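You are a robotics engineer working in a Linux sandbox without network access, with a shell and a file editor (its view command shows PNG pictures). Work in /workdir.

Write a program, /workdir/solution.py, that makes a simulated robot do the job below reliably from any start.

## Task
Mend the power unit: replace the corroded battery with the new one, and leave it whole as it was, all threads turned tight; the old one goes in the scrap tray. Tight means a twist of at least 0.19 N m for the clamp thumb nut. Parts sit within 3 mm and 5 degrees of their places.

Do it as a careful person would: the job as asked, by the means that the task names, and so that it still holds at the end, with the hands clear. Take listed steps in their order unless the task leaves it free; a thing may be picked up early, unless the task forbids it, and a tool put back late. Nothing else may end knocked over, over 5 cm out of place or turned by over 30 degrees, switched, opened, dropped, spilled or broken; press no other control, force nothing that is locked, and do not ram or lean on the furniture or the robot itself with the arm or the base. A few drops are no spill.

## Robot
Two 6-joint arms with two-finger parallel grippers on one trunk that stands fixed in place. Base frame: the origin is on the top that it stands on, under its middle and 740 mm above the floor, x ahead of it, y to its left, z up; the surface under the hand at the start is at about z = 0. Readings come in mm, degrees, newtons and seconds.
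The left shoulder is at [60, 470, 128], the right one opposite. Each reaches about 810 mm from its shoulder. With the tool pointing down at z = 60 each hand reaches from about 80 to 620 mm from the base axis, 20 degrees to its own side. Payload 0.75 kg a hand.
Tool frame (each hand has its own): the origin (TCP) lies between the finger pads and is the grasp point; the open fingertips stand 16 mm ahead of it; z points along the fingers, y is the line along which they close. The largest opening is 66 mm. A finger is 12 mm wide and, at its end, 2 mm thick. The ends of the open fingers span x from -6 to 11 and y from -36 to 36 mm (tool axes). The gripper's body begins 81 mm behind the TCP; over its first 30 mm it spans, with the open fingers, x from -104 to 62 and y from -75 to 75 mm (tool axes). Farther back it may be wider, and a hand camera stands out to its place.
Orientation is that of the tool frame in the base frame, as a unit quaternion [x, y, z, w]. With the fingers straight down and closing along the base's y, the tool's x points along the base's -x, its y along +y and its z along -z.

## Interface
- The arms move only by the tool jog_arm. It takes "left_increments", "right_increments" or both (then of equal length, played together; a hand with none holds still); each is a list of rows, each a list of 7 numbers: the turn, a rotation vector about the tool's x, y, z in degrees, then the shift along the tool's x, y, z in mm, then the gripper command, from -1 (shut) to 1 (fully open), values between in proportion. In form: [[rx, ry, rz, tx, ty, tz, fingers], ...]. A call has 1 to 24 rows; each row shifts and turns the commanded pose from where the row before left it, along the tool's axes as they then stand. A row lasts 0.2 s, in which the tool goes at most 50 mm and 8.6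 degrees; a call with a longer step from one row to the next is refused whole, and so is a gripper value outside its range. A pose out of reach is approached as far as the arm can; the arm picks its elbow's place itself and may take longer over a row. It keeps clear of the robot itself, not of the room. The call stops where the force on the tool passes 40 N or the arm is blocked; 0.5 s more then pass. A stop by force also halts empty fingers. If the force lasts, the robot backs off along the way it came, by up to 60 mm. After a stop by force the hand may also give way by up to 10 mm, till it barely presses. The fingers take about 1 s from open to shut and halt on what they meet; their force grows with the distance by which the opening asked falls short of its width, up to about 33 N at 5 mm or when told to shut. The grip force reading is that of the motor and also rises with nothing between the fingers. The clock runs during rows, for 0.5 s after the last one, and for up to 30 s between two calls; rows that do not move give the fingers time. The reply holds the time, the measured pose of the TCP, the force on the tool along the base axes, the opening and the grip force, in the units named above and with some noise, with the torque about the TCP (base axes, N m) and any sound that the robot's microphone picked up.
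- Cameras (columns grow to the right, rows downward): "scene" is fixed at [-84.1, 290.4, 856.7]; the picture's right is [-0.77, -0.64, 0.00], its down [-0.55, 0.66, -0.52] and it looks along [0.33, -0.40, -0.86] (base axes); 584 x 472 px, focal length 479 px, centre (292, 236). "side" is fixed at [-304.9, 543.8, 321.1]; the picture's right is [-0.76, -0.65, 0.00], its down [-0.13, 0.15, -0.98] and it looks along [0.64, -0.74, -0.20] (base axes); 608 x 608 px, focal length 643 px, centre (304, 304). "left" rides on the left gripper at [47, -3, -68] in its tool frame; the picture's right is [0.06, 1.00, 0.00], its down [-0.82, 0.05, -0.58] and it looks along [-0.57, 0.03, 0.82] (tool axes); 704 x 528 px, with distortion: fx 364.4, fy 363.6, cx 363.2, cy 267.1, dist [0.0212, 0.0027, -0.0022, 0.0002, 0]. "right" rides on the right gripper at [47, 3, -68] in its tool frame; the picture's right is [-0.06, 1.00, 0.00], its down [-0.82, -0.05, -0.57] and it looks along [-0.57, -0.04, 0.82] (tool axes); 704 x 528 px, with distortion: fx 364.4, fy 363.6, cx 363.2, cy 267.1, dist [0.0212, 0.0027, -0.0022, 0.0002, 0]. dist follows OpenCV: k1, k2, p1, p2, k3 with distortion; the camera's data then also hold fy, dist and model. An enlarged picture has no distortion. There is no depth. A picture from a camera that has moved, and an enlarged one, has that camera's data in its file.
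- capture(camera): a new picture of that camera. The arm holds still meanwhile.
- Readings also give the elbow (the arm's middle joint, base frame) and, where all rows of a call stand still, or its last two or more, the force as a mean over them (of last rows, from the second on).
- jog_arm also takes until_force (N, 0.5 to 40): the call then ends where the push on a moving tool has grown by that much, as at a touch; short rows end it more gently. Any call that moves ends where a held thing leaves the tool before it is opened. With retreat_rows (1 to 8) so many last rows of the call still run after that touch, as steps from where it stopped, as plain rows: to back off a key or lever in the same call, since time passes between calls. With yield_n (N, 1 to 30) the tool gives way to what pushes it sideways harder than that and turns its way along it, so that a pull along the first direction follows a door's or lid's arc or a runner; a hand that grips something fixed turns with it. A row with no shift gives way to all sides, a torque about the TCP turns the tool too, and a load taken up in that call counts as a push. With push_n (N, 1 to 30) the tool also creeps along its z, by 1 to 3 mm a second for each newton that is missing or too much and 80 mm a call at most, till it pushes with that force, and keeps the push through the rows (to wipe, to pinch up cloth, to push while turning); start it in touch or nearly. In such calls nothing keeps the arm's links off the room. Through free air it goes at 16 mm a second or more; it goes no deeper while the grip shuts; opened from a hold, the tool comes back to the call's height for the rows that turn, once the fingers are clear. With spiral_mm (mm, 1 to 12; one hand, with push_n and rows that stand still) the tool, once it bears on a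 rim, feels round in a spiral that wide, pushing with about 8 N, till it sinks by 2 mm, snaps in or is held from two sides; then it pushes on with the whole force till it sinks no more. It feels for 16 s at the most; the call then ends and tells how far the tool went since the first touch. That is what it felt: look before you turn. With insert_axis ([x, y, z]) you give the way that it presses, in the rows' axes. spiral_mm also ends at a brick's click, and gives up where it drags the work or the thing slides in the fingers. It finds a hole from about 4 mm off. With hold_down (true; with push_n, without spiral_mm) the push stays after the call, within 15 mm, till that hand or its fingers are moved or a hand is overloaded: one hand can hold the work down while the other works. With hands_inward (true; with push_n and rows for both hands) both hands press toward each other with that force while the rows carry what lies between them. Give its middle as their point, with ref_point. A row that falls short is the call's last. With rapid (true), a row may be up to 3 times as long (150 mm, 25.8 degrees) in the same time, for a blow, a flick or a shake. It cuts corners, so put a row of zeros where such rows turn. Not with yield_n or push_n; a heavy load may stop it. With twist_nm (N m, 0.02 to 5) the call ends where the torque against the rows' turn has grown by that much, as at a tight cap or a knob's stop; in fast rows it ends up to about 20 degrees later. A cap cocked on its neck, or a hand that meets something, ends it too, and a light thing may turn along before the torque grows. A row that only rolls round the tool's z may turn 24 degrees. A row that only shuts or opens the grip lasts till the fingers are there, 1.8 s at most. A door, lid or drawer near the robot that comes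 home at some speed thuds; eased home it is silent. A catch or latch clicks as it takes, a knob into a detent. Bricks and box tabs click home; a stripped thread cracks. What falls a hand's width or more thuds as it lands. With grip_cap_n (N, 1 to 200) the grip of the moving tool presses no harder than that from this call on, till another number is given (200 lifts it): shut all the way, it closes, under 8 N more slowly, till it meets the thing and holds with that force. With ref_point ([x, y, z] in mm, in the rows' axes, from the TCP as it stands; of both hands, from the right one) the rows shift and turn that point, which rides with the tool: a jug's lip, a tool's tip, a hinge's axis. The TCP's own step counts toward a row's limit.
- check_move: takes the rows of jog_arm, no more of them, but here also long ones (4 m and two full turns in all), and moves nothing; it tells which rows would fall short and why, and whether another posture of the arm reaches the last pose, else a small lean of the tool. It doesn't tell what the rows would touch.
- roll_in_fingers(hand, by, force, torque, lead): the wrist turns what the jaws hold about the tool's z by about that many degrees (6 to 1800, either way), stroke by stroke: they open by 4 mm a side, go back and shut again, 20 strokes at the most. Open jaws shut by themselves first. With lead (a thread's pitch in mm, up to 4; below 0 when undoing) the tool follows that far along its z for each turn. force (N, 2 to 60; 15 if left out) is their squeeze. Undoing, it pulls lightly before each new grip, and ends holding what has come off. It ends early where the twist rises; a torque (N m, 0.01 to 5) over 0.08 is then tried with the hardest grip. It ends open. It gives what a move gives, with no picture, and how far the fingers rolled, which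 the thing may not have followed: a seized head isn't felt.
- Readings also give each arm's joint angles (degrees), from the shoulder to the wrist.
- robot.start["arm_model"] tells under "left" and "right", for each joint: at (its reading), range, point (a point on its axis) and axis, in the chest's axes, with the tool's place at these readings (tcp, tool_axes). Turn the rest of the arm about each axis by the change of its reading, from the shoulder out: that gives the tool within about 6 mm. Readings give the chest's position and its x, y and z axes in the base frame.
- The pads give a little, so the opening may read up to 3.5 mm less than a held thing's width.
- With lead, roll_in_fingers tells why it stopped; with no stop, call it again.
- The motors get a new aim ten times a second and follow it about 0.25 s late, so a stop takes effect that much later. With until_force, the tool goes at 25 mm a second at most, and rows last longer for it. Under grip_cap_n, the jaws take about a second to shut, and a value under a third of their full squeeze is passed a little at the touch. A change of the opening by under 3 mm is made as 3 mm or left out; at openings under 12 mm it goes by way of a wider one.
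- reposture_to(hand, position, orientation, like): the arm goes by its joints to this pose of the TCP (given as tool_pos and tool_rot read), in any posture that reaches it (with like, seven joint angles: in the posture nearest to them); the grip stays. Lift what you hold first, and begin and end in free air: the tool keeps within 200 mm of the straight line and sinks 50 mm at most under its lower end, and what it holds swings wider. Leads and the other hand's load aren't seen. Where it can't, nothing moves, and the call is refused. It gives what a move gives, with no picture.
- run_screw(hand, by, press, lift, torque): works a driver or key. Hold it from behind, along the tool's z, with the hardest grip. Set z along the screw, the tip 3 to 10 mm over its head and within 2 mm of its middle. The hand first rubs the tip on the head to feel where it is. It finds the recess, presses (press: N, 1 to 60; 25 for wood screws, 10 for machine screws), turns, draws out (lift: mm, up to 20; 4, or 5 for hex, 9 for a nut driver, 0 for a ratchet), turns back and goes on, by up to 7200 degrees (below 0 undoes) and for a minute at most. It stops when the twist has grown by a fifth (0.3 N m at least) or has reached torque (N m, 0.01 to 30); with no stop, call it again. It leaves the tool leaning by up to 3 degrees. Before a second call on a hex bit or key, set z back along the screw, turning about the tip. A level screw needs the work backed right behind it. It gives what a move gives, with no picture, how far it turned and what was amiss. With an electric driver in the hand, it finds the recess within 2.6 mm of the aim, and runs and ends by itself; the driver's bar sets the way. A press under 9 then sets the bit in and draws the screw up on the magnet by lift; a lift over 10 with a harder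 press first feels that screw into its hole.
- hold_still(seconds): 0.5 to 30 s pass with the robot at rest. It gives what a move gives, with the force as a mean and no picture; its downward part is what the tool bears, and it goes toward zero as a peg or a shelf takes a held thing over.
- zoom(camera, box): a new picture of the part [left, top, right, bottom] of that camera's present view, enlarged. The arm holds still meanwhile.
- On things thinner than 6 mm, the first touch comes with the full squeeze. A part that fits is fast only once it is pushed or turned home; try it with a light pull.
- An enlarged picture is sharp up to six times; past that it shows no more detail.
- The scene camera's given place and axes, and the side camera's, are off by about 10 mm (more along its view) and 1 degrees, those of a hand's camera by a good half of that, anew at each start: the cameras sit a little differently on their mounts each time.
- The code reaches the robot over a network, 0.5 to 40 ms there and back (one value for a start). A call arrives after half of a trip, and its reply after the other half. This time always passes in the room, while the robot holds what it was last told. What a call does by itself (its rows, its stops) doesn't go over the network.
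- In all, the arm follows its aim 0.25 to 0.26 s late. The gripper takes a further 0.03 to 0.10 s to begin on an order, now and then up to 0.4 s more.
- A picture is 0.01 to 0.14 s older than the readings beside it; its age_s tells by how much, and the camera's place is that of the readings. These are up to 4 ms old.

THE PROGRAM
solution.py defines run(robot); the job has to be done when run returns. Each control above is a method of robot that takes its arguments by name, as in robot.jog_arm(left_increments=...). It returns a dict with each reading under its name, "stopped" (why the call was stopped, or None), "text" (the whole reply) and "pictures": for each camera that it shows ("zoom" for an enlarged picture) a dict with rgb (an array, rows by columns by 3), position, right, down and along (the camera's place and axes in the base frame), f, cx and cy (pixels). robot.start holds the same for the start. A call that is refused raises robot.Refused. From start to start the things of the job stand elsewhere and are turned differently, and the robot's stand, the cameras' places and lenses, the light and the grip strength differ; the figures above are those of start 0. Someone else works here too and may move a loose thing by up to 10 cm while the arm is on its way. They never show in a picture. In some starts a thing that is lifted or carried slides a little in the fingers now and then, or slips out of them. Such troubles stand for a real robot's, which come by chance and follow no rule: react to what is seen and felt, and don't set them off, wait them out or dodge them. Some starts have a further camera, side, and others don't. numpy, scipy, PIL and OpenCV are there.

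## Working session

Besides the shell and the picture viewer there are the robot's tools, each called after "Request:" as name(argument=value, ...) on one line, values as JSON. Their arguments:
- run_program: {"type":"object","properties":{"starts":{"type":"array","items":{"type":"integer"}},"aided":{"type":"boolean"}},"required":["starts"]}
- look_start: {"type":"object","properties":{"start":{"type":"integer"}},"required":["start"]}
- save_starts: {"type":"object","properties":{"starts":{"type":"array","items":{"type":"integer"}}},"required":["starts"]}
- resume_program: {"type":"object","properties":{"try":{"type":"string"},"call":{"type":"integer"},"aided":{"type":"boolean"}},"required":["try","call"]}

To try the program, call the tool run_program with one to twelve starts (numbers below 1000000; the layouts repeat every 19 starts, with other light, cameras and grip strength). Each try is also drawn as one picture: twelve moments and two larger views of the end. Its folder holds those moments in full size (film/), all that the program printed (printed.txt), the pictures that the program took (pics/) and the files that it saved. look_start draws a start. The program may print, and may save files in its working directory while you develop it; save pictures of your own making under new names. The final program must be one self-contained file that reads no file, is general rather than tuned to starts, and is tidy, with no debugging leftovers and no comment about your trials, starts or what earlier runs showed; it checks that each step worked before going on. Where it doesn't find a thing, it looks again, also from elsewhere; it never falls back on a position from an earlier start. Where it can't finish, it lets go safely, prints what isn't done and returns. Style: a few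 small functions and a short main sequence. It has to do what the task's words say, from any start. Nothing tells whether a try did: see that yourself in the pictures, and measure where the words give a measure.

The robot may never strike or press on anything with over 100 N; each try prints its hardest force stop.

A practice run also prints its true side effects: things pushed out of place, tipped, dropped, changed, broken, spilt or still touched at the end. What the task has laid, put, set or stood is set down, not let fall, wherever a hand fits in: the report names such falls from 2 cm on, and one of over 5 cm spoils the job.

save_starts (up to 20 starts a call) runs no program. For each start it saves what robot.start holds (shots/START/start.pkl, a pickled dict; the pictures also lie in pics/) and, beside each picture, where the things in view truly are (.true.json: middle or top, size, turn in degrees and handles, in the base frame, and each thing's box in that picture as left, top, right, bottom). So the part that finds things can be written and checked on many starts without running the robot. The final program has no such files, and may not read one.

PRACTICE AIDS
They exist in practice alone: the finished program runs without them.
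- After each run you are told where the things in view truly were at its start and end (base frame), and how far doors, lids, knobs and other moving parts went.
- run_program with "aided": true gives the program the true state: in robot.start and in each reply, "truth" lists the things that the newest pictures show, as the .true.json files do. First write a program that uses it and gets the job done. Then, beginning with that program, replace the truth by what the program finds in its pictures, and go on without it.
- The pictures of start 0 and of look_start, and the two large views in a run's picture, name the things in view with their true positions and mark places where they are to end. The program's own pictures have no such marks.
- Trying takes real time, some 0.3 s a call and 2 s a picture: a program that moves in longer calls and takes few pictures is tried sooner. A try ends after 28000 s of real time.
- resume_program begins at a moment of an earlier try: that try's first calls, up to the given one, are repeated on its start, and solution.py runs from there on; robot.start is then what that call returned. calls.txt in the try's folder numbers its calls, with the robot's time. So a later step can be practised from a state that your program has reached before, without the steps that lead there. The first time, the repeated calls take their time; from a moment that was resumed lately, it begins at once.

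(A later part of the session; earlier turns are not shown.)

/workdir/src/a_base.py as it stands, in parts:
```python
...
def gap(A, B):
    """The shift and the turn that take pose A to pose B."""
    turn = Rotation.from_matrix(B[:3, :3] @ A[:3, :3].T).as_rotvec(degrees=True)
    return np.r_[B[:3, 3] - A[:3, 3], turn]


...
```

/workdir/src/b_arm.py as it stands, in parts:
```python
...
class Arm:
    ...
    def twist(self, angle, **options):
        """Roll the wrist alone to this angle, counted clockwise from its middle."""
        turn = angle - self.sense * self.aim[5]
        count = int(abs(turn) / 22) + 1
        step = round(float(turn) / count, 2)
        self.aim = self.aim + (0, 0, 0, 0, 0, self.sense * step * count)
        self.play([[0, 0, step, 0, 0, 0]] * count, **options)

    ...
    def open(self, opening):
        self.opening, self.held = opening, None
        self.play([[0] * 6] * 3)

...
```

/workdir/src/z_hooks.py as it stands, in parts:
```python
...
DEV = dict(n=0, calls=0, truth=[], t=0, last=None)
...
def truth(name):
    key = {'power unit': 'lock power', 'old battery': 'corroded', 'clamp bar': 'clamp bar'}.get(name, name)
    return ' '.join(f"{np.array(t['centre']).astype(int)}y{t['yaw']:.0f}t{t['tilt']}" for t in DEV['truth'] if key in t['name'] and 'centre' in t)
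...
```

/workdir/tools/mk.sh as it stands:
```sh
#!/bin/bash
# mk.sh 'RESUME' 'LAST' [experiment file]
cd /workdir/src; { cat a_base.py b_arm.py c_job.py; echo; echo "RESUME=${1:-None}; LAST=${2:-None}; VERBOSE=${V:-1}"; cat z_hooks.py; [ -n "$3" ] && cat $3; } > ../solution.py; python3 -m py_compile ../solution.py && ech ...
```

```bash
cd /workdir; cat src/z_hooks.py; cat src/t_log.py; cat src/x1.py
```

```text
# ================================================================ DEV HOOKS
import pickle, os, time, traceback
np.set_printoptions(precision=1, suppress=True, linewidth=200)
DEV = dict(n=0, calls=0, truth=[], t=0, last=None)
class Spy:
    def __init__(s, robot): s.r = robot; s.start = robot.start; s.Refused = robot.Refused
    def __getattr__(s, k):
        f = getattr(s.r, k)
        def call(**kw):
            r = f(**kw); DEV['calls'] += 1; DEV['t'] = r.get('time', DEV['t']); DEV['reply'] = r
            if r.get('truth'): DEV['truth'] = r['truth']
            if k != 'capture':
                with open('log.pkl', 'ab') as fh: pickle.dump((DEV['calls'], k, kw, {a: b for a, b in r.items() if a not in ('pictures', 'text')}), fh)
            extra = [l for l in r['text'].split('\n') if l and not l.startswith(('left', 'right', 'chest', 'time', 'picture', 'truth'))] if k != 'capture' else []
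            if extra: print('    #%d' % DEV['calls'], k, kw.get('by', ''), [e[:230] for e in extra])
            return r
        return call
def truth(name):
    key = {'power unit': 'lock power', 'old battery': 'corroded', 'clamp bar': 'clamp bar'}.get(name, name)
    return ' '.join(f"{np.array(t['centre']).astype(int)}y{t['yaw']:.0f}t{t['tilt']}" for t in DEV['truth'] if key in t['name'] and 'centre' in t)
def overlay(picture, bodies, T, others, name):
    im = picture.image[:, :, ::-1].clip(0, 255).astype(np.uint8).copy()
    try:
        if bodies[0][0] is NUT:
            a = np.arange(24) * np.pi / 12; px = np.vstack([picture.pixels(T, np.c_[r * np.cos(a), r * np.sin(a), 12 + 0 * a]) for r in (3.3, 11.3)]); ok = px[:, 0] > 0
        else:
            P, px, N, st = outline(picture, bodies, T, others, 5); m, f = nearest_edges(picture, px, N, st, 2); ok = f & (abs(m) < 1)
        for p, o in zip(px, ok): cv2.circle(im, tuple(np.round(p * 8).astype(int).tolist()), 8, (0, 255, 0) if o else (0, 0, 255), -1, cv2.LINE_AA, 3)
    except Trouble: pass
    cv2.imwrite(name + '.jpg', im, [1, 88])
def wrap(name, after):
    f = globals()[name]
    def g(*a, **k):
        r = f(*a, **k); after(r, *a, **k); return r
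    globals()[name] = g
wrap('fit_edges', lambda r, *a: DEV.update(last=r)); wrap('fit_rings', lambda r, *a: DEV.update(last=r))
wrap('spot', lambda r, p, b, m, s: print('   spot', np.array(m), gap(pose(), r[0])[[0, 1, 5]], round(float(r[1]), 2)))
wrap('mount_camera', lambda r, arm: print('   mount', arm.name, round(DEV['last'][1], 2), arm.mount[:3, 3]))
def after_cal(r, arms, unit):
    if sum(len(a.views) for a in arms) > 10 or VERBOSE > 1:
        for a in arms: print('   cal', a.name, a.offset, gap(a.rough_mount, a.mount), 'res', np.array([norm(gap(a.chain(q + a.offset)[0] @ a.mount @ s, unit.pose)[:3]) for q, s in a.views]))
wrap('calibrate', after_cal)
_look = Bench.look
def look(s, picture, thing, doubt):
    DEV['n'] += 1; before = thing.pose; DEV['last'] = None; bodies, others = s.bodies(thing), s.besides(thing)
    try: return _look(s, picture, thing, doubt)
    finally:
        T, q = DEV['last'] or (before, -1)
        tag = 'L%03d' % DEV['n']; overlay(picture, bodies, T, others, tag)
        pickle.dump(dict(rgb=cv2.imencode('.png', picture.raw)[1], K=(picture.focal, picture.centre, picture.dist), place=picture.place, fingers=picture.fingers[0][1], width=picture.w, name=thing.name, guess=before, T=T, doubt=doubt,
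                         things=[(t.name, None if t.place is None else t.pose, t.carrier and t.carrier.name) for t in s.things]), open(tag + '.pkl', 'wb'))
        print(f'  {tag} #{DEV["calls"]} {thing.name[:9]:9s} q{q:.2f} d', gap(pose(), inv(before) @ T), 'at', gap(pose(), T), truth(thing.name))
Bench.look = look
_init = Picture.__init__
def pinit(s, data, *a): _init(s, data, *a); s.raw = data['rgb']
Picture.__init__ = pinit
_picture = Arm.picture
def picture(s):
    p = _picture(s); p.w = s.width; return p
Arm.picture = picture
_settle = Arm.settle
def settle(s, goal, *a):
    n = DEV['calls']; _settle(s, goal, *a); print('   settle', s.name, DEV['calls'] - n, gap(goal, s.pose))
Arm.settle = settle
_lower = Arm.lower
def lower(s, goal, *a):
    try: return _lower(s, goal, *a)
    finally: print('   lower', gap(goal, s.pose), 'F', DEV['reply'].get(s.name + '_ft_force'))
Arm.lower = lower
wrap('close_on', lambda r, b, arm, t: print('   closed', arm.name, arm.width, gap(pose(), t.place)))
_fp = Bench.free_place
def fp(s, thing, arms):
    t = time.process_time(); T = _fp(s, thing, arms); print('   place', thing.name, gap(s.unit.pose, T)[[0, 1, 5]], round(time.process_time() - t, 1), 's'); return T
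Bench.free_place = fp
def save(bench, name):
    ref = lambda c: None if c is None else ('a', bench.arms.index(c)) if c in bench.arms else ('t', bench.things.index(c))
    pickle.dump(dict(arms=[{k: v for k, v in a.__dict__.items() if k not in ('robot', 'held')} for a in bench.arms], held=[ref(a.held) for a in bench.arms],
                     things=[(t.place, ref(t.carrier), {k: v for k, v in t.__dict__.items() if k in ('turns', 'tight')}) for t in bench.things], calls=DEV['calls']), open(f'st_{name}.pkl', 'wb'))
def restore(robot, f):
    d = pickle.load(open(f, 'rb')); start = robot.start; robot.start = pickle.load(open('/workdir/shots/0/start.pkl', 'rb')); bench = Bench(robot)
    ref = lambda c: None if c is None else (bench.arms if c[0] == 'a' else bench.things)[c[1]]
    for a, v, h in zip(bench.arms, d['arms'], d['held']): a.__dict__.update(v); a.held = ref(h); a.read(start)
    for t, (p, c, e) in zip(bench.things, d['things']): t.place, t.carrier = p, ref(c); t.__dict__.update(e)
    DEV['calls'] = d['calls']; return bench
def run(robot):
    robot = Spy(robot); bench = restore(robot, '/workdir/runs/%s/st_%s.pkl' % RESUME) if RESUME else Bench(robot)
    if 'experiment' in globals(): return experiment(bench)
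    todo = steps(bench); names = [n for n, f in todo]
    try:
        for name, step in todo[names.index(RESUME[1]) if RESUME else 0:names.index(LAST) + 1 if LAST else None]:
            print(f'== {name} call {DEV["calls"]} t {DEV["t"]} cpu {time.process_time():.0f}'); save(bench, name); persist(bench, step)
    except Trouble as e:
        print('TROUBLE', e, 'call', DEV['calls']); print(''.join(traceback.format_tb(e.__traceback__)[1:5])); save(bench, 'trouble')
    print('== end call', DEV['calls']); save(bench, 'end')
import sys, pickle, numpy as np
sys.path.insert(0, '/workdir')
src = open('/workdir/src/a_base.py').read() + open('/workdir/src/b_arm.py').read(); exec(src)
np.set_printoptions(precision=2, suppress=True, linewidth=220, sign=' ', floatmode='fixed')
class R: start = pickle.load(open('/workdir/shots/0/start.pkl', 'rb'))
def load(f):
    out = []
    with open(f, 'rb') as fh:
        while True:
            try: out.append(pickle.load(fh))
            except EOFError: return out
def series(run, name):
    """true commanded joints (up to the unknown first pose) and measured joints"""
    arm = Arm(R, name); cmd = None; out = []
    for n, k, kw, r in load(f'/workdir/runs/{run}/log.pkl'):
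        arm.read(r); rows = kw.get(name + '_increments')
        if rows is None: continue
        if cmd is None or r['stopped']: cmd = arm.chain(arm.q)[0]; known = bool(r['stopped'])
        else:
            for row in rows: cmd = cmd @ pose(row[3:6], row[:3])
        out.append((n, r['time'], len(rows), arm.solve(cmd, arm.q), arm.q.copy(), np.array(arm.force), arm.pose[:3, 3], known))
    return out
if __name__ == '__main__':
    prev = None
    for n, t, m, a, q, F, p, known in series(sys.argv[1], sys.argv[2]):
        if prev is not None and int(sys.argv[3]) <= n <= int(sys.argv[4]): print(n, '%.1f' % t, m, 'K' if known else ' ', 'da', (a - prev[0])[:5], 'dq', (q - prev[1])[:5], 'a-q', (a - q)[:5], 'F', F.round(0).astype(int))
        prev = a, q
def experiment(bench):
    np.set_printoptions(precision=2, suppress=True, linewidth=220, sign=' ', floatmode='fixed')
    arm = bench.arms[1]; r = bench.robot; seat = bench.unit.pose @ bench.nuts[1].seat
    arm.aim = arm.q.copy(); arm.opening = 0
    r.capture(camera='left')
    def say(tag):
        rep = DEV['reply']
        print('%-7s' % tag, gap(seat, arm.pose)[:3], 'w', arm.width, 'lag %.2f' % (arm.sense * (arm.aim[5] - arm.q[5])), 'F', arm.force, rep['left_torque'], truth('thumb nut')[:24])
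    arm.open(34); arm.twist(-165); arm.open(0); arm.twist(165); say('full')
    arm.open(34); arm.twist(-165); arm.open(0); arm.twist(-65); say('100')
    for a in range(-55, 166, 10):
        arm.twist(a); say(str(a + 165))
        if norm(gap(seat, arm.pose)[:2]) > 6: break
```

```bash
cd /workdir; cat runs/028_start0/printed.txt | cut -c1-330; sed -n '535,575p' runs/028_start0/calls.txt | cut -c1-200
```

```text
== NUT1 call 393 t 0 cpu 0
  L001 #398 thumb nut q0.80 d [-1.5  1.5  0.   0.   0.   0. ] at [138.   48.6  -0.    0.1  -0.2  89.3] [135  53   6]y145t0 [ 143 -246    6]y-124t0
   settle left 4 [-0.2  0.8  0.7  0.  -0.2  0.2]
  L002 #404 thumb nut q0.69 d [-0.8 -0.5  0.   0.   0.   0. ] at [138.5  47.8  -0.    0.1  -0.2  89.3] [135  53   6]y145t0 [ 143 -246    6]y-124t0
   settle left 2 [-0.1  0.5 -0.5 -0.1  0.1 -0.2]
   closed left 22.9 [   0.     0.    17.3 -127.3 -127.3    0. ]
  L003 #414 thumb nut q0.41 d [ 1.  0.  0.  0.  0. -0.] at [136.9  55.2   6.3   2.1  -1.4  89. ] [133  60  12]y143t2 [ 143 -246    6]y-124t0
  L004 #417 thumb nut q0.42 d [ 1.2  0.2  0.   0.  -0.  -0. ] at [218.2 -14.8 108.6  -0.5   0.1  -0.2] [212 -14 115]y54t1 [ 143 -246    6]y-124t0
  L005 #417 power uni q0.79 d [ 0.9 -0.4  0.2 -0.1 -0.2  0. ] at [218.7 -83.2   0.3  -0.1  -0.   -0.5] [241 -50  39]y-90t0
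   settle left 2 [ 0.5  0.4 -2.5 -0.1 -0.   0. ]
  L006 #420 power uni q0.80 d [ 0.4  0.7 -0.1  0.  -0.1  0.2] at [219.1 -82.5   0.2  -0.1  -0.1  -0.3] [241 -50  39]y-90t0
   settle left 4 [ 0.1 -0.4 -0.7 -0.1 -0.1 -0.2]
      dip [219.4 -14.6  99. ] [1.1, -2.8, 1.1]
      dip [218.6 -13.3  98.7] [-0.2, 2.6, -1.7]
      dip [218.5 -13.2  98.6] [0.3, -1.0, 0.6]
      dip [218.4 -13.4  97.6] [1.7, -2.1, 1.1]
      dip [218.7 -12.5  97.4] [-1.6, 5.4, -1.0]
      dip [218.7 -12.6  97.3] [0.7, -0.9, 1.1]
      dip [218.7 -12.1  94.2] [-1.1, 5.6, 0.9]
      dip [218.7 -11.9  94.2] [-0.5, 5.8, 2.1]
      dip [218.7 -12.   94.2] [-0.5, 4.3, 6.4]
dipped True [-0.6  2.4  7.8  0.5  0.1 -0.1]
   back [-0.7  2.3 25.1] [0.8, -2.7, 3.3]
   forth [ 2.4  2.7 25.1] [1.9, -2.8, 3.7]
      pull 2 [-0.9  1.8  0.4] [-1.2, 3.7, -1.4]
      pull 4 [-1.   1.3  3.4] [1.2, -1.7, -1.7]
      pull 6 [-0.9  1.1  5.7] [0.2, -2.2, -1.7]
  L007 #442 thumb nut q0.41 d [ 1.2  0.2  0.  -0.   0.  -0. ] at [219.5 -13.3 110.8  -0.5  -0.   -0.4] [214 -12 117]y54t1 [ 143 -246    6]y-124t0
  L008 #442 power uni q0.77 d [-0.3 -0.1  0.2 -0.   0.1  0.3] at [218.7 -82.6   0.4  -0.2   0.    0. ] [241 -50  39]y-90t0
   settle left 2 [-0.1 -0.2 -0.3 -0.2 -0.1  0.2]
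  L009 #445 power uni q0.80 d [-0.  -0.2 -0.2  0.  -0.  -0.2] at [218.7 -82.7   0.2  -0.1  -0.   -0.2] [241 -50  39]y-90t0
   settle left 12 [-1.   0.6 -0.   0.2  0.2  0.1]
      dip [218.3 -14.2  99.5] [-0.4, 3.3, 0.3]
      dip [218.2 -14.3  98.2] [-1.4, 5.8, -0.9]
      dip [218.4 -14.3  98.1] [-2.6, 3.4, -0.6]
      dip [219.  -14.1  96.2] [-0.3, 2.2, 0.4]
      dip [219.1 -14.3  95.9] [0.2, 0.5, 1.8]
      dip [219.1 -14.2  94. ] [-1.6, 4.4, 2.0]
      dip [219.1 -14.2  94. ] [-1.5, 1.6, 7.7]
dipped True [0.1 0.4 7.6 0.2 0.2 0. ]
    #466 jog_arm  ['the left tool went since the first touch: [0.7, -0.6, -2.4]', 'stopped in row 3 (left hand): it sank and bears again, or is held from two sides; the commanded pose is now the measured one']
   back [ 0.4 -0.1 22.7] [1.0, -2.5, 6.8]
   forth [ 0.6  0.  21.8] [-0.3, -0.2, 0.2]
      pull 2 [-0.  0.  0.] [-1.6, 4.2, -9.0]
      pull 4 [-0.2 -0.1  0. ] [1.9, -5.6, -10.1]
   stroke 1 [219.5 -14.8  88.4] 22.9 0.6488953571386844 [-0.1, 1.9, -0.6] [-0.05, -0.22, -0.02]
   stroke 1 [219.1 -14.2  86.7] 22.9 0.8325851433548053 [-0.2, 1.3, 0.3] [-0.04, -0.22, 0.04]
   stroke 1 [219.1 -14.3  85.8] 22.9 0.7965751076070262 [-0.3, -3.0, -0.2] [-0.01, -0.15, 0.02]
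   stroke 1 [219.4 -14.8  87. ] 22.9 1.0316910545955125 [-0.3, -3.0, 0.1] [0.14, -0.1, 0.03]
    #490 roll_in_fingers 540 ['fingers rolled: 540.0', 'strokes: 4']
None [-11.7  -7.   16.8]  [-0.02, 0.06, 0.02]
right_gripper_width: 33.7
right_grasp_force: 0.0
right_joint angles: [-3.6, -30.6, 0.0, 112.9, 5.2, 100.8, 0.2]
right_elbow: [-40.8, -464.0, 416.8]
chest position: [-0.0, 0.1, 128.1]
chest axes: [[1.0, 0.0, 0.0], [0.0, 1.0, 0.0], [0.0, 0.0, 1.0]]
fingers rolled: 540.0
strokes: 4
    #491 roll_in_fingers 540 ['fingers rolled: 0.0', 'strokes: 0', 'stopped: the jaws are shut, and hold nothing']
the jaws are shut, and hold nothing [-20.5  -9.1  17.4] 3.7
right_grasp_force: 0.0
right_joint angles: [-3.6, -30.6, 0.0, 112.9, 5.2, 100.8, 0.2]
right_elbow: [-40.8, -464.0, 416.8]
chest position: [-0.0, 0.1, 128.1]
chest axes: [[1.0, 0.0, 0.0], [0.0, 1.0, 0.0], [0.0, 0.0, 1.0]]
fingers rolled: 0.0
strokes: 0
stopped: the jaws are shut, and hold nothing
== NUT0 call 493 t 732.7 cpu 2
  L010 #499 thumb nut q0.82 d [ 0.3 -1.2  0.  -0.   0.   0. ] at [ 150.6 -250.8   -0.     0.4   -0.3   -0.8] [213 -12  75]y-97t0 [ 143 -246    6]y-124t0
   settle right 3 [ 0.  -0.2 -0.2  0.1 -0.   0. ]
  L011 #504 thumb nut q0.70 d [ 0.  0.  0. -0.  0.  0.] at [ 150.6 -250.8   -0.     0.4   -0.3   -0.8] [213 -12  75]y-97t0 [ 143 -246    6]y-124t0
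   settle right 3 [ 0.1  0.3 -1.   0.1  0.1 -0.2]
   closed right 22.9 [   0.    -0.    17.5  127.3 -127.3   -0. ]
  L012 #515 thumb nut q0.38 d [-0.7  0.3  0.  -0.  -0.  -0. ] at [ 150.2 -250.6   11.4    0.3   -0.    -1.3] [213 -12  75]y-97t0 [ 143 -247   17]y-125t0
  L013 #518 thumb nut q0.45 d [-0.5  0.2 -0.   0.   0.  -0. ] at [ 218.2 -150.6  102.3   -0.2    0.1    0. ] [213 -12  75]y-97t0 [ 212 -148  108]y-123t1
  L014 #518 power uni q0.94 d [ 1.3  1.2 -1.1  0.1 -0.1 -0.3] at [220.  -81.5  -0.9  -0.   -0.1  -0.5] [241 -50  39]y-90t0
   settle right 2 [-0.5  0.4 -2.5 -0.2  0.1  0.1]
  L015 #521 power uni q0.93 d [-1.1 -0.8  0.2  0.   0.1 -0. ] at [218.9 -82.4  -0.7   0.   -0.   -0.5] [241 -50  39]y-90t0
   settle right 5 [-0.1  0.2 -0.9  0.1  0.2  0.1]
      dip [ 218.4 -148.9   97.8] [0.6, 0.4, 0.9]
      dip [ 218.6 -148.9   97.9] [-0.1, -2.0, -0.2]
      dip [ 218.6 -148.9   97.8] [0.3, -0.1, 1.1]
      dip [ 218.6 -148.9   97.7] [0.3, 0.8, 1.4]
      dip [ 218.6 -149.1   95.3] [-1.0, -0.1, 0.7]
      dip [ 218.9 -149.7   94.1] [-1.1, -0.9, 1.2]
      dip [ 218.9 -149.6   92.6] [-1.3, -4.3, 2.8]
      dip [ 218.9 -149.5   92.6] [-2.0, -5.1, 4.3]
dipped True [ 0.8  0.9  6.8  0.1 -0.3  0.2]
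   back [ 0.7  0.9 24.3] [-1.8, -2.8, 5.6]
   forth [-0.4  1.4 23.1] [-0.9, -1.2, 2.4]
      pull 2 [-0. -0. -0.] [-0.6, -0.9, -9.2]
      pull 4 [-0. -0. -0.] [1.2, -0.7, -14.2]
   stroke 1 [ 218.1 -149.2   88.5] 22.9 -0.8347342689457946 [0.4, -0.3, -0.3] [-0.14, -0.01, 0.01]
   stroke 1 [ 218.5 -149.1   87.9] 22.9 -0.8894599178901785 [2.0, 3.4, -0.2] [-0.1, 0.09, 0.03]
   stroke 1 [ 218.3 -149.    86.9] 22.9 -0.8006789614045147 [0.4, 0.6, 0.8] [-0.11, 0.19, 0.01]
   stroke 1 [ 218.4 -148.5   86.4] 23.3 -0.782526195092828 [0.3, 3.2, -6.3] [-0.04, 0.13, -0.01]
    #559 roll_in_fingers 540 ['fingers rolled: 332.0', 'strokes: 7', 'stopped: the twist at the wrist rose to the torque asked for']
the twist at the wrist rose to the torque asked for [-1.  -2.3 16.5] _force: 0.1
right_joint angles: [61.8, 5.8, 0.0, 111.0, 3.4, 67.2, 2.5]
right_elbow: [101.9, -391.1, 419.9]
chest position: [-0.0, 0.1, 128.1]
chest axes: [[1.0, 0.0, 0.0], [0.0, 1.0, 0.0], [0.0, 0.0, 1.0]]
fingers rolled: 332.0
strokes: 7
stopped: the twist at the wrist rose to the torque asked for
== CONN call 561 t 885.7 cpu 4
  L016 #565 connector q0.95 d [ 7.   0.1 -1.2 -0.6 -0.2  0.6] at [ 138.2 -177.3   -1.3   -0.1   -0.4    0.4] [ 131 -173   13]y-89t0
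   settle right 2 [ 0.7  0.6  0.1  0.  -0.   0. ]
  L017 #569 connector q0.97 d [-0.4  1.   1.2 -0.2  0.  -0. ] at [ 137.7 -176.3   -0.1   -0.3   -0.4    0.4] [ 131 -173   13]y-89t0
   settle right 2 [-0.3 -0.1 -1.   0.1 -0.   0.1]
   closed right 12.9 [   0.8   -0.    28.2  127.3 -127.3   -0. ]
  L018 #575 connector q0.80 d [-0.3  1.3  0.  -0.1  0.1 -1. ] at [ 135.5 -173.7   11.2   -0.    -0.6   -0.7] [ 129 -170   24]y-90t0
  L019 #579 connector q0.72 d [ 0.1 -0.2  0.6 -0.4 -0.2 -0.1] at [249.5 -81.7  92.8  -0.2  -0.2  -0.3] [244 -80 105]y-90t0
  L020 #579 power uni q0.82 d [-1.1  1.  -0.4  0.   0.1 -0.1] at [217.8 -81.4  -1.1   0.1   0.1  -0.6] [240 -50  39]y-90t0
   settle right 6 [ 0.3  0.1  2.4  0.2 -0.4  0. ]
  L021 #586 power uni q0.85 d [-0.4 -0.1  0.9  0.1 -0.2 -0. ] at [217.5 -81.5  -0.3   0.1  -0.1  -0.7] [240 -50  39]y-90t0
   settle right 4 [ 0.1 -0.3 -0.3 -0.2 -0.1 -0.2]
      dip [246.4 -82.4  98. ] [-1.7, -4.3, -0.5]
      dip [246.4 -82.2  98.1] [-1.3, -2.9, -0.1]
      dip [246.5 -81.9  96.6] [-1.2, -0.6, -0.2]
      dip [246.9 -82.   94.6] [-2.0, -3.2, -0.5]
      dip [246.8 -82.   94. ] [-1.3, -1.8, 0.8]
      dip [247.  -81.8  93.1] [-1.4, -1.2, -0.4]
      dip [246.8 -81.9  91.5] [-2.9, -5.2, 2.3]
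      dip [246.9 -81.9  91.5] [-0.9, -1.5, 7.4]
dipped True [ 1.   0.6  5.2 -0.1 -0.5 -0.3]
    #605 jog_arm  ['heard: snap']
   lower [-0.2 -0.3  1.2  1.5 -0.8 -0. ] F [-6.4, -13.1, 34.1]
seated [ 0.1  0.4  1.2  1.5 -0.8 -0. ]
== rest call 613 t 942.8 cpu 5
== end call 614
535 779.6 s jog_arm
536 780.3 s jog_arm
537 783.8 s jog_arm
538 784.6 s jog_arm
539 785.3 s jog_arm
540 786.0 s jog_arm
541 787.3 s jog_arm
542 791.0 s jog_arm
543 792.4 s jog_arm
544 796.1 s jog_arm
545 797.4 s jog_arm
546 801.2 s jog_arm
547 802.5 s jog_arm
548 806.2 s jog_arm
549 807.5 s jog_arm
550 811.3 s jog_arm
551 812.6 s jog_arm
552 816.4 s jog_arm
553 817.7 s jog_arm
554 821.4 s jog_arm
555 822.7 s jog_arm
556 826.5 s jog_arm
557 827.8 s jog_arm
558 829.9 s jog_arm
559 882.8 s roll_in_fingers
560 884.3 s jog_arm
561 885.7 s jog_arm
562 886.8 s jog_arm
563 888.1 s jog_arm
564 888.9 s jog_arm
565 888.9 s capture
566 890.0 s jog_arm
567 891.4 s jog_arm
568 892.2 s jog_arm
569 892.2 s capture
570 893.0 s jog_arm
571 893.7 s jog_arm
572 895.3 s jog_arm
573 896.6 s jog_arm
574 897.7 s jog_arm
575 897.7 s capture
```

View /workdir/start0/pics/000_scene.png

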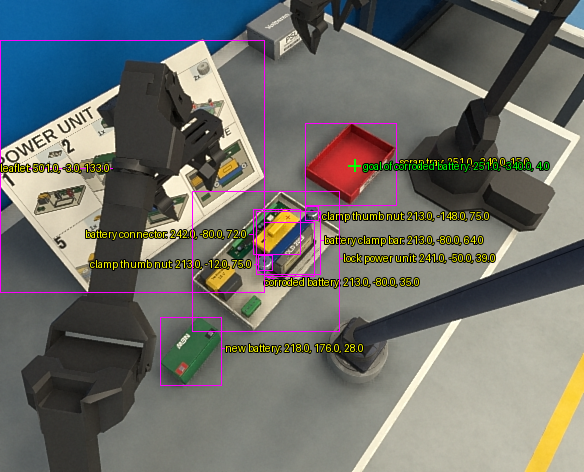

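```bash
cd /workdir; ls runs/028_start0 | grep -v '^L0'; cat > src/x1.py <<'EOF'
def experiment(bench):
    np.set_printoptions(precision=2, suppress=True, linewidth=220, sign=' ', floatmode='fixed')
    arm = bench.arms[0]; r = bench.robot; seat = bench.unit.pose @ bench.nuts[0].seat
    arm.aim = arm.q.copy(); arm.opening = 0
    r.capture(camera='right')
    def say(tag):
        rep = DEV['reply']
        print('%-7s' % tag, gap(seat, arm.pose)[:3], 'w', arm.width, 'lag %.2f' % (arm.sense * (arm.aim[5] - arm.q[5])), 'F', arm.force, rep['right_torque'], rep['right_grasp_force'])
    for k in range(2):
        arm.open(34); arm.twist(-165); say('back'); arm.open(0); say('shut')
        for a in range(-150, 166, 15):
            arm.twist(a); say(str(a + 165))
            if norm(gap(seat, arm.pose)[:2]) > 6 or abs(DEV['reply']['right_torque'][2]) > 0.5: break
        else: continue
        break
    r.capture(camera='right'); print(DEV['truth'])
    arm.open(34); say('open')
    arm.twist(-165); say('back'); arm.open(0); say('shut')
    try: arm.twist(0, twist_nm=0.25)
    except Trouble as e: print(e)
    say('nm'); print(DEV['reply']['text'])
    arm.open(34); say('open')
    r.capture(camera='right'); print(DEV['truth'])
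EOF
tools/mk.sh '("028_start0","CONN")' None x1.py
```

```text
calls.txt
film
film.png
log.pkl
pics
printed.txt
solution.py
st_CONN.pkl
st_NUT0.pkl
st_NUT1.pkl
st_end.pkl
st_rest.pkl
built
```

Request:
resume_program(try="028_start0", call=556, aided=true)

```text
start 0: the program ran to its end; ended at 878 s after 56 calls; force stops 0; side effects: none; picture: runs/030_start0/film.png
truly, at the start (base frame, mm): new battery middle [218.0, 176.0, 28.0], turned 94.0 degrees; battery clamp bar middle [213.0, -80.0, 64.0], turned -90.0 degrees; clamp thumb nut middle [213.0, -12.0, 75.0], turned -90.0 degrees; clamp thumb nut middle [213.0, -148.0, 75.0], turned -90.0 degrees; battery connector middle [242.0, -80.0, 72.0], turned -90.0 degrees; corroded battery middle [213.0, -80.0, 35.0], turned -90.0 degrees; scrap tray top [251.0, -340.0, 4.0], turned -90.0 degrees; lock power unit middle [241.0, -50.0, 39.0], turned -90.0 degrees; leaflet middle [501.0, -3.0, 133.0], turned -98.0 degrees; scrap tray middle [251.0, -340.0, 15.0], turned -90.0 degrees
truly, at the end (base frame, mm): new battery middle [211.0, -83.0, 35.0], turned -91.0 degrees; battery clamp bar middle [210.0, -83.0, 64.0], turned -90.0 degrees; clamp thumb nut middle [211.0, -15.0, 75.0], turned -97.0 degrees; clamp thumb nut middle [210.0, -151.0, 75.0], turned -31.0 degrees; battery connector middle [131.0, -173.0, 13.0], turned -89.0 degrees; corroded battery middle [252.0, -342.0, 32.0], turned -90.0 degrees; scrap tray top [251.0, -340.0, 4.0], turned -90.0 degrees; lock power unit middle [239.0, -53.0, 39.0], turned -91.0 degrees; scrap tray middle [251.0, -340.0, 15.0], turned -90.0 degrees; leaflet middle [501.0, -3.0, 133.0], turned -98.0 degrees
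rew by the amount asked; the commanded pose is now the measured one
nm      [  5.74   1.82  18.36] w 20.7 lag 0.00 F [6.5, 9.5, -1.6] [-0.21, -0.08, -0.31] 32.3
time: 877.1
left_tool_pos: [259.9, 475.4, 245.4]
left_tool_rot: [0.009, 1.0, 0.006, 0.025]
left_ft_force: [-0.1, 0.2, 0.0]
left_torque: [-0.02, -0.02, 0.0]
left_gripper_width: 40.0
left_grasp_force: 0.1
left_joint angles: [-0.9, -32.0, 0.0, 116.1, -0.6, 93.0, -2.1]
left_elbow: [-49.2, 468.1, 414.0]
right_tool_pos: [219.4, -158.0, 88.1]
right_tool_rot: [0.97, 0.238, -0.039, -0.001]
right_ft_force: [6.5, 9.5, -1.6]
right_torque: [-0.21, -0.08, -0.31]
right_gripper_width: 20.7
right_grasp_force: 32.3
right_joint angles: [61.0, 6.1, 0.0, 110.1, 3.6, 66.6, -148.1]
right_elbow: [104.0, -389.8, 420.1]
right joints allow a turn about the tool's z of: [320.0, -20.0]
chest position: [-0.0, 0.1, 128.1]
chest axes: [[1.0, 0.0, -0.0001], [0.0, 1.0, 0.0], [0.0001, 0.0, 1.0]]
stopped in row 3 (right hand): the torque grew by the amount asked; the commanded pose is now the measured one
open    [  3.71   0.82  18.22] w 33.7 lag 2.07 F [0.5, -0.4, -0.9] [0.12, -0.08, 0.02] 0.0
[{'name': 'new battery', 'centre': [211.0, -83.0, 35.0], 'size': [97.0, 43.0, 55.0], 'yaw': -91.0, 'tilt': 0, 'foot_top_z': [7.0, 62.0]}, {'name': 'battery clamp bar', 'centre': [210.0, -83.0, 64.0], 'size': [164.0, 18.0, 10.0], 'yaw': -90.0, 'tilt': 0, 'foot_top_z': [59.0, 69.0]}, {'name': 'clamp thumb nut', 'centre': [211.0, -15.0, 75.0], 'size': [25.0, 24.0, 12.0], 'yaw': -97.0, 'tilt': 0, 'foot_top_z': [69.0, 81.0]}, {'name': 'clamp thumb nut', 'centre': [210.0, -151.0, 75.0], 'size': [25.0, 24.0, 12.0], 'yaw': -31.0, 'tilt': 0, 'foot_top_z': [69.0, 81.0]}, {'name': 'battery connector', 'centre': [131.0, -173.0, 13.0], 'size': [92.0, 38.0, 26.0], 'yaw':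 -89.0, 'tilt': 0, 'foot_top_z': [0.0, 26.0]}, {'name': 'corroded battery', 'centre': [252.0, -342.0, 32.0], 'size': [97.0, 43.0, 55.0], 'yaw': -90.0, 'tilt': 0, 'foot_top_z': [4.0, 59.0]}, {'name': 'scrap tray', 'top': [251.0, -340.0, 4.0], 'size': [160.0, 110.0], 'yaw': -90.0}, {'name': 'lock power unit', 'centre': [239.0, -53.0, 39.0], 'size': [260.0, 150.0, 77.0], 'yaw': -91.0, 'tilt': 0, 'foot_top_z': [0.0, 77.0]}, {'name': 'scrap tray', 'centre': [251.0, -340.0, 15.0], 'size': [170.0, 120.0, 30.0], 'yaw': -90.0, 'tilt': 0, 'foot_top_z': [0.0, 30.0]}, {'name': 'leaflet', 'centre': [501.0, -3.0, 133.0], 'size': [420.0, 193.0, 265.0], 'yaw': -98.0, 'tilt': 0, 'foot_top_z': [0.0, 265.0]}]
```

```bash
cd /workdir; cat runs/030_start0/printed.txt | cut -c1-200 | head -70
```

```text
back    [  0.64   0.56  18.40] w 34.0 lag -1.19 F [-0.3, 0.1, 1.0] [-0.11, 0.11, 0.0] 0.0
shut    [  0.64   0.66  18.50] w 23.7 lag -0.85 F [-2.1, -1.4, 0.6] [0.03, -0.06, -0.03] 33.1
15      [  0.74   0.45  18.41] w 23.7 lag -0.03 F [-0.3, -2.6, 0.1] [0.18, 0.14, 0.0] 32.8
30      [  0.87   0.16  18.38] w 23.7 lag -0.20 F [-0.6, -2.9, 0.4] [0.28, 0.09, -0.01] 33.2
45      [ 0.88 -0.07 18.47] w 23.7 lag -0.04 F [-1.5, -4.3, -0.4] [0.32, 0.1, -0.01] 33.5
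60      [ 0.89 -0.24 18.38] w 23.7 lag -0.23 F [-0.3, -4.7, -0.3] [0.29, 0.04, 0.04] 32.7
75      [ 0.81 -0.59 18.34] w 23.7 lag 0.03 F [-2.0, -4.3, 0.2] [0.22, -0.01, -0.01] 33.0
90      [ 0.41 -0.75 18.16] w 23.7 lag -0.34 F [-1.3, -3.3, 0.8] [0.19, -0.07, 0.04] 33.2
105     [ 0.21 -0.87 18.05] w 23.7 lag -0.19 F [-1.9, -4.3, 3.6] [0.09, 0.11, 0.04] 33.4
120     [ 0.03 -0.99 18.01] w 23.7 lag -0.41 F [-1.9, -6.3, 4.1] [0.03, 0.14, 0.04] 33.2
135     [-0.17 -1.18 18.11] w 23.7 lag -0.20 F [-1.6, -5.1, 2.5] [0.1, 0.1, 0.07] 33.0
150     [-0.36 -1.23 17.97] w 23.7 lag -0.30 F [-0.9, -0.8, 2.7] [-0.12, 0.24, 0.04] 32.9
165     [-0.67 -1.12 17.99] w 23.7 lag -0.34 F [0.6, -2.2, 0.5] [-0.08, 0.35, 0.02] 33.1
180     [-0.70 -0.80 17.91] w 23.7 lag -0.22 F [-1.0, -0.2, 0.1] [-0.08, 0.27, 0.07] 33.3
195     [-0.90 -0.64 17.88] w 23.7 lag -0.08 F [-1.7, -1.5, 0.0] [-0.03, 0.28, 0.07] 33.0
210     [-1.01 -0.43 17.88] w 23.7 lag 0.18 F [-0.4, 1.1, 1.4] [-0.07, 0.26, 0.04] 33.1
225     [-1.02 -0.15 17.77] w 23.7 lag -0.18 F [-0.2, 1.6, 1.1] [-0.13, 0.16, 0.03] 33.1
240     [-1.04  0.07 17.80] w 23.7 lag -0.06 F [-1.1, 0.7, 2.0] [-0.19, 0.16, 0.07] 32.5
255     [-0.95  0.28 17.72] w 23.7 lag 0.07 F [-0.3, 1.4, 0.5] [-0.21, 0.23, 0.03] 33.4
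270     [-0.87  0.36 17.73] w 23.7 lag 0.02 F [-0.6, 2.2, -0.1] [-0.15, 0.23, -0.03] 32.3
285     [-0.68  0.60 17.65] w 23.7 lag 0.04 F [0.2, 2.0, 0.1] [-0.13, 0.24, 0.04] 33.3
300     [-0.48  0.71 17.66] w 23.7 lag -0.04 F [1.3, 2.7, -3.0] [-0.04, 0.2, 0.04] 32.8
315     [-0.28  0.71 17.57] w 23.7 lag 0.10 F [1.3, 2.3, -1.3] [-0.02, 0.13, 0.07] 33.6
330     [-0.09  0.71 17.58] w 23.7 lag -0.13 F [-0.1, 1.0, 0.2] [-0.09, 0.18, 0.04] 33.0
back    [  0.64   0.35  17.81] w 33.7 lag -1.40 F [1.1, 0.5, 0.0] [0.03, 0.04, 0.01] 0.0
shut    [  0.32   0.54  17.80] w 23.7 lag -0.76 F [0.7, 1.2, 0.4] [0.06, 0.06, -0.04] 33.3
15      [  0.34   0.42  17.77] w 23.7 lag 0.11 F [-0.5, -3.8, -0.6] [0.28, 0.07, 0.07] 32.8
30      [  0.44   0.25  17.79] w 23.7 lag -0.29 F [-0.8, -2.1, 0.3] [0.23, 0.17, 0.0] 33.5
45      [  0.66   0.13  17.77] w 23.7 lag -0.29 F [-0.8, -4.4, -0.3] [0.33, 0.08, 0.01] 32.9
60      [  0.67   0.02  17.76] w 23.7 lag -0.12 F [-1.5, -2.8, -0.2] [0.24, 0.07, -0.02] 33.2
75      [ 0.57 -0.25 17.68] w 23.7 lag -0.34 F [0.4, -3.1, 1.5] [0.28, -0.04, 0.03] 33.0
90      [ 0.48 -0.38 17.65] w 23.7 lag -0.08 F [-1.5, -2.6, -0.5] [0.12, 0.01, 0.02] 32.9
105     [ 0.29 -0.66 17.55] w 23.7 lag -0.04 F [-0.4, -3.0, 1.4] [0.01, 0.13, 0.07] 32.7
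120     [ 0.08 -0.66 17.47] w 23.7 lag -0.13 F [0.5, -1.1, 1.8] [-0.08, 0.2, 0.03] 32.5
135     [-0.00 -0.79 17.43] w 23.7 lag -0.26 F [-0.8, -3.0, 1.3] [0.12, 0.18, 0.01] 32.9
150     [-0.31 -0.78 17.54] w 23.7 lag -0.46 F [-2.4, -3.0, 0.3] [0.13, 0.24, 0.02] 32.9
165     [-0.40 -0.71 17.49] w 23.7 lag 0.01 F [-1.2, -0.6, -0.4] [-0.06, 0.13, 0.0] 32.7
180     [-0.61 -0.62 17.51] w 23.7 lag 0.12 F [-0.7, -0.7, -0.6] [0.02, 0.25, 0.11] 33.2
195     [-0.82 -0.50 17.51] w 23.7 lag 0.10 F [-1.4, -2.2, -0.6] [-0.04, 0.23, 0.12] 33.0
210     [-0.83 -0.29 17.42] w 23.7 lag 0.34 F [-0.1, -0.1, 0.9] [-0.07, 0.16, 0.2] 33.6
225     [-0.93 -0.53 17.21] w 23.7 lag 0.72 F [-1.1, -1.1, 0.1] [0.01, 0.14, 0.24] 33.2
240     [-0.84 -0.29 17.13] w 23.7 lag 0.08 F [-0.6, 1.6, 0.0] [-0.15, 0.12, 0.06] 33.1
255     [-0.77 -0.06 17.28] w 23.3 lag -0.30 F [-2.0, -2.7, 3.2] [0.08, -0.01, 0.04] 32.2
270     [-1.06  0.04 17.25] w 23.3 lag 1.67 F [-0.8, 3.0, -2.1] [-0.07, 0.06, 0.48] 33.2
285     [-2.52  3.25 17.34] w 22.9 lag 0.63 F [0.2, 6.1, -2.3] [-0.1, 0.18, 0.2] 33.1
300     [-3.04  5.49 17.72] w 21.8 lag 1.00 F [0.3, 11.1, -2.8] [-0.01, 0.09, 0.38] 32.8
[{'name': 'new battery', 'centre': [212.0, -81.0, 35.0], 'size': [97.0, 43.0, 55.0], 'yaw': -90.0, 'tilt': 0, 'foot_top_z': [7.0, 62.0]}, {'name': 'battery clamp bar', 'centre': [212.0, -82.0, 64.0], 
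open    [-0.34  1.85 17.81] w 34.0 lag -0.43 F [0.1, 0.7, -0.2] [0.15, -0.02, 0.0] 0.0
back    [-0.09  0.79 17.81] w 34.0 lag -1.53 F [-0.3, -0.8, 0.0] [-0.04, 0.01, 0.03] 0.0
shut    [  1.04   0.13  17.85] w 23.3 lag -0.89 F [-0.5, -1.4, 0.4] [-0.04, -0.1, -0.08] 33.0
    #615 jog_arm  ['stopped in row 3 (right hand): the torque grew by the amount asked; the commanded pose is now the measured one']
stopped in row 3 (right hand): the torque grew by the amount asked; the commanded pose is now the measured one
nm      [  5.74   1.82  18.36] w 20.7 lag 0.00 F [6.5, 9.5, -1.6] [-0.21, -0.08, -0.31] 32.3
time: 877.1
left_tool_pos: [259.9, 475.4, 245.4]
left_tool_rot: [0.009, 1.0, 0.006, 0.025]
left_ft_force: [-0.1, 0.2, 0.0]
left_torque: [-0.02, -0.02, 0.0]
left_gripper_width: 40.0
left_grasp_force: 0.1
left_joint angles: [-0.9, -32.0, 0.0, 116.1, -0.6, 93.0, -2.1]
left_elbow: [-49.2, 468.1, 414.0]
right_tool_pos: [219.4, -158.0, 88.1]
right_tool_rot: [0.97, 0.238, -0.039, -0.001]
right_ft_force: [6.5, 9.5, -1.6]
right_torque: [-0.21, -0.08, -0.31]
right_gripper_width: 20.7
right_grasp_force: 32.3
right_joint angles: [61.0, 6.1, 0.0, 110.1, 3.6, 66.6, -148.1]
right_elbow: [104.0, -389.8, 420.1]
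```

```bash
cd /workdir; cat > src/x1.py <<'EOF'
def experiment(bench):
    np.set_printoptions(precision=2, suppress=True, linewidth=220, sign=' ', floatmode='fixed')
    arm = bench.arms[0]; r = bench.robot; seat = bench.unit.pose @ bench.nuts[0].seat
    arm.aim = arm.q.copy(); arm.opening = 0
    r.capture(camera='right')
    def say(tag):
        rep = DEV['reply']
        print('%-7s' % tag, gap(seat, arm.pose)[:3], 'w', arm.width, 'q %.1f lag %.2f' % (arm.sense * arm.q[5], arm.sense * (arm.aim[5] - arm.q[5])), 'F', arm.force, rep['right_torque'], truth('thumb nut'), truth('clamp bar'))
    a0 = arm.sense * arm.q[5]
    for a in a0 + np.arange(5, 150, 5):
        arm.twist(a); say('%.0f' % (a + 165))
        if norm(gap(seat, arm.pose)[:2]) > 3.5 or DEV['reply']['right_torque'][2] > 0.4: break
    for k in range(3):
        arm.open(34); say('open'); arm.twist(-30 + 7 * k); say('back'); arm.open(0); say('shut')
        for a in -30 + 7 * k + np.arange(3, 60, 3):
            arm.twist(a); say('%.0f' % a)
            if norm(gap(seat, arm.pose)[:2]) > 3.5 or DEV['reply']['right_torque'][2] > 0.5: break
    arm.open(34); say('open'); arm.twist(30); arm.open(0); say('shut')
    for a in 30 - np.arange(3, 100, 3):
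        arm.twist(a); say('%.0f' % a)
        if norm(gap(seat, arm.pose)[:2]) > 3.5: break
EOF
tools/mk.sh '("028_start0","CONN")' None x1.py
```

```text
built
```

Request:
resume_program(try="030_start0", call=594, aided=true)

```text
start 0: the program ran to its end; ended at 926 s after 79 calls; force stops 0; side effects: pu nut1 is still touched; picture: runs/031_start0/film.png
truly, at the start (base frame, mm): new battery middle [218.0, 176.0, 28.0], turned 94.0 degrees; battery clamp bar middle [213.0, -80.0, 64.0], turned -90.0 degrees; clamp thumb nut middle [213.0, -12.0, 75.0], turned -90.0 degrees; clamp thumb nut middle [213.0, -148.0, 75.0], turned -90.0 degrees; battery connector middle [242.0, -80.0, 72.0], turned -90.0 degrees; corroded battery middle [213.0, -80.0, 35.0], turned -90.0 degrees; scrap tray top [251.0, -340.0, 4.0], turned -90.0 degrees; lock power unit middle [241.0, -50.0, 39.0], turned -90.0 degrees; leaflet middle [501.0, -3.0, 133.0], turned -98.0 degrees; scrap tray middle [251.0, -340.0, 15.0], turned -90.0 degrees
truly, at the end (base frame, mm): new battery middle [212.0, -80.0, 35.0], turned -90.0 degrees; battery clamp bar middle [212.0, -81.0, 64.0], turned -90.0 degrees; clamp thumb nut middle [213.0, -12.0, 75.0], turned -96.0 degrees; clamp thumb nut middle [212.0, -148.0, 75.0], turned -51.0 degrees; battery connector middle [131.0, -173.0, 13.0], turned -89.0 degrees; corroded battery middle [252.0, -342.0, 32.0], turned -90.0 degrees; scrap tray top [251.0, -340.0, 4.0], turned -90.0 degrees; lock power unit middle [240.0, -50.0, 39.0], turned -90.0 degrees; scrap tray middle [251.0, -340.0, 15.0], turned -90.0 degrees; leaflet middle [501.0, -3.0, 133.0], turned -98.0 degrees; terminal block middle [586.0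, 530.0, 8.0], turned -83.0 degrees; sealed screw tub middle [646.0, 430.0, 32.0], turned -86.0 degrees
 [  0.15   0.21  17.85] w 23.7 q 28.9 lag -1.93 F [0.0, 2.4, 0.4] [-0.13, 0.09, -0.27] [213 -12  75]y-96t0 [ 212 -148   75]y-52t0 [212 -81  64]y-90t0
24      [  0.15   0.23  17.85] w 23.7 q 26.1 lag -2.06 F [-1.1, 0.7, 0.2] [0.0, 0.07, -0.26] [213 -12  75]y-96t0 [ 212 -148   75]y-52t0 [212 -81  64]y-90t0
21      [  0.05   0.32  17.85] w 23.7 q 22.7 lag -1.66 F [0.5, 1.2, 0.2] [-0.14, -0.01, -0.19] [213 -12  75]y-96t0 [ 212 -148   75]y-52t0 [212 -81  64]y-90t0
18      [  0.05   0.31  17.85] w 23.7 q 19.4 lag -1.44 F [0.7, 0.6, -0.3] [0.04, 0.07, -0.18] [213 -12  75]y-96t0 [ 212 -148   75]y-52t0 [212 -81  64]y-90t0
15      [  0.04   0.36  17.88] w 23.3 q 16.5 lag -1.53 F [-1.6, 0.2, -0.5] [0.06, -0.02, -0.14] [213 -12  75]y-96t0 [ 212 -148   75]y-52t0 [212 -81  64]y-90t0
12      [  0.04   0.24  17.88] w 22.9 q 12.9 lag -0.86 F [-0.4, -3.2, 3.3] [0.14, -0.05, -0.07] [213 -12  75]y-96t0 [ 212 -148   75]y-52t0 [212 -81  64]y-90t0
9       [  0.05   0.29  17.93] w 22.9 q 10.2 lag -1.19 F [0.3, -0.5, 0.2] [-0.02, -0.03, -0.19] [213 -12  75]y-96t0 [ 212 -148   75]y-52t0 [212 -81  64]y-90t0
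6       [  0.05   0.49  17.92] w 22.9 q 8.3 lag -2.28 F [-0.2, 0.8, 0.1] [-0.07, 0.08, -0.33] [213 -12  75]y-96t0 [ 212 -148   75]y-52t0 [212 -81  64]y-90t0
3       [-0.05  0.35 17.91] w 22.9 q 5.9 lag -2.87 F [-2.0, -2.3, 0.8] [0.04, -0.05, -0.54] [213 -12  75]y-96t0 [ 212 -148   75]y-52t0 [212 -81  64]y-90t0
0       [-0.42 -0.05 17.88] w 22.9 q 2.8 lag -2.81 F [-1.6, -2.4, 0.8] [0.05, -0.06, -0.52] [213 -12  75]y-96t0 [ 212 -148   75]y-52t0 [212 -81  64]y-90t0
-3      [-0.60 -0.43 17.88] w 23.3 q 0.0 lag -3.04 F [-3.1, -3.5, 2.9] [0.1, -0.03, -0.52] [213 -12  75]y-96t0 [ 212 -148   75]y-52t0 [212 -81  64]y-90t0
-6      [-0.86 -1.16 17.84] w 23.7 q -3.6 lag -2.41 F [-2.6, -7.7, 3.7] [0.04, -0.09, -0.5] [213 -12  75]y-96t0 [ 212 -148   75]y-52t0 [212 -81  64]y-90t0
-9      [-0.93 -1.59 17.80] w 23.7 q -6.2 lag -2.76 F [-4.3, -5.9, 8.1] [0.03, 0.01, -0.53] [213 -12  75]y-96t0 [ 212 -148   75]y-51t0 [212 -81  64]y-90t0
-12     [-0.81 -2.07 17.80] w 23.7 q -9.2 lag -2.78 F [-4.5, -9.4, 10.5] [0.08, -0.15, -0.5] [213 -12  75]y-96t0 [ 212 -148   75]y-51t0 [212 -81  64]y-90t0
-15     [-0.77 -2.77 18.00] w 23.3 q -13.3 lag -1.75 F [-4.2, -9.9, 9.9] [0.07, -0.19, -0.35] [213 -12  75]y-96t0 [ 212 -148   75]y-51t0 [212 -81  64]y-90t0
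-18     [-0.44 -3.56 18.01] w 22.9 q -16.3 lag -1.75 F [-4.1, -11.9, 7.4] [0.08, -0.11, -0.31] [213 -12  75]y-96t0 [ 212 -148   75]y-51t0 [212 -81  64]y-90t0
```

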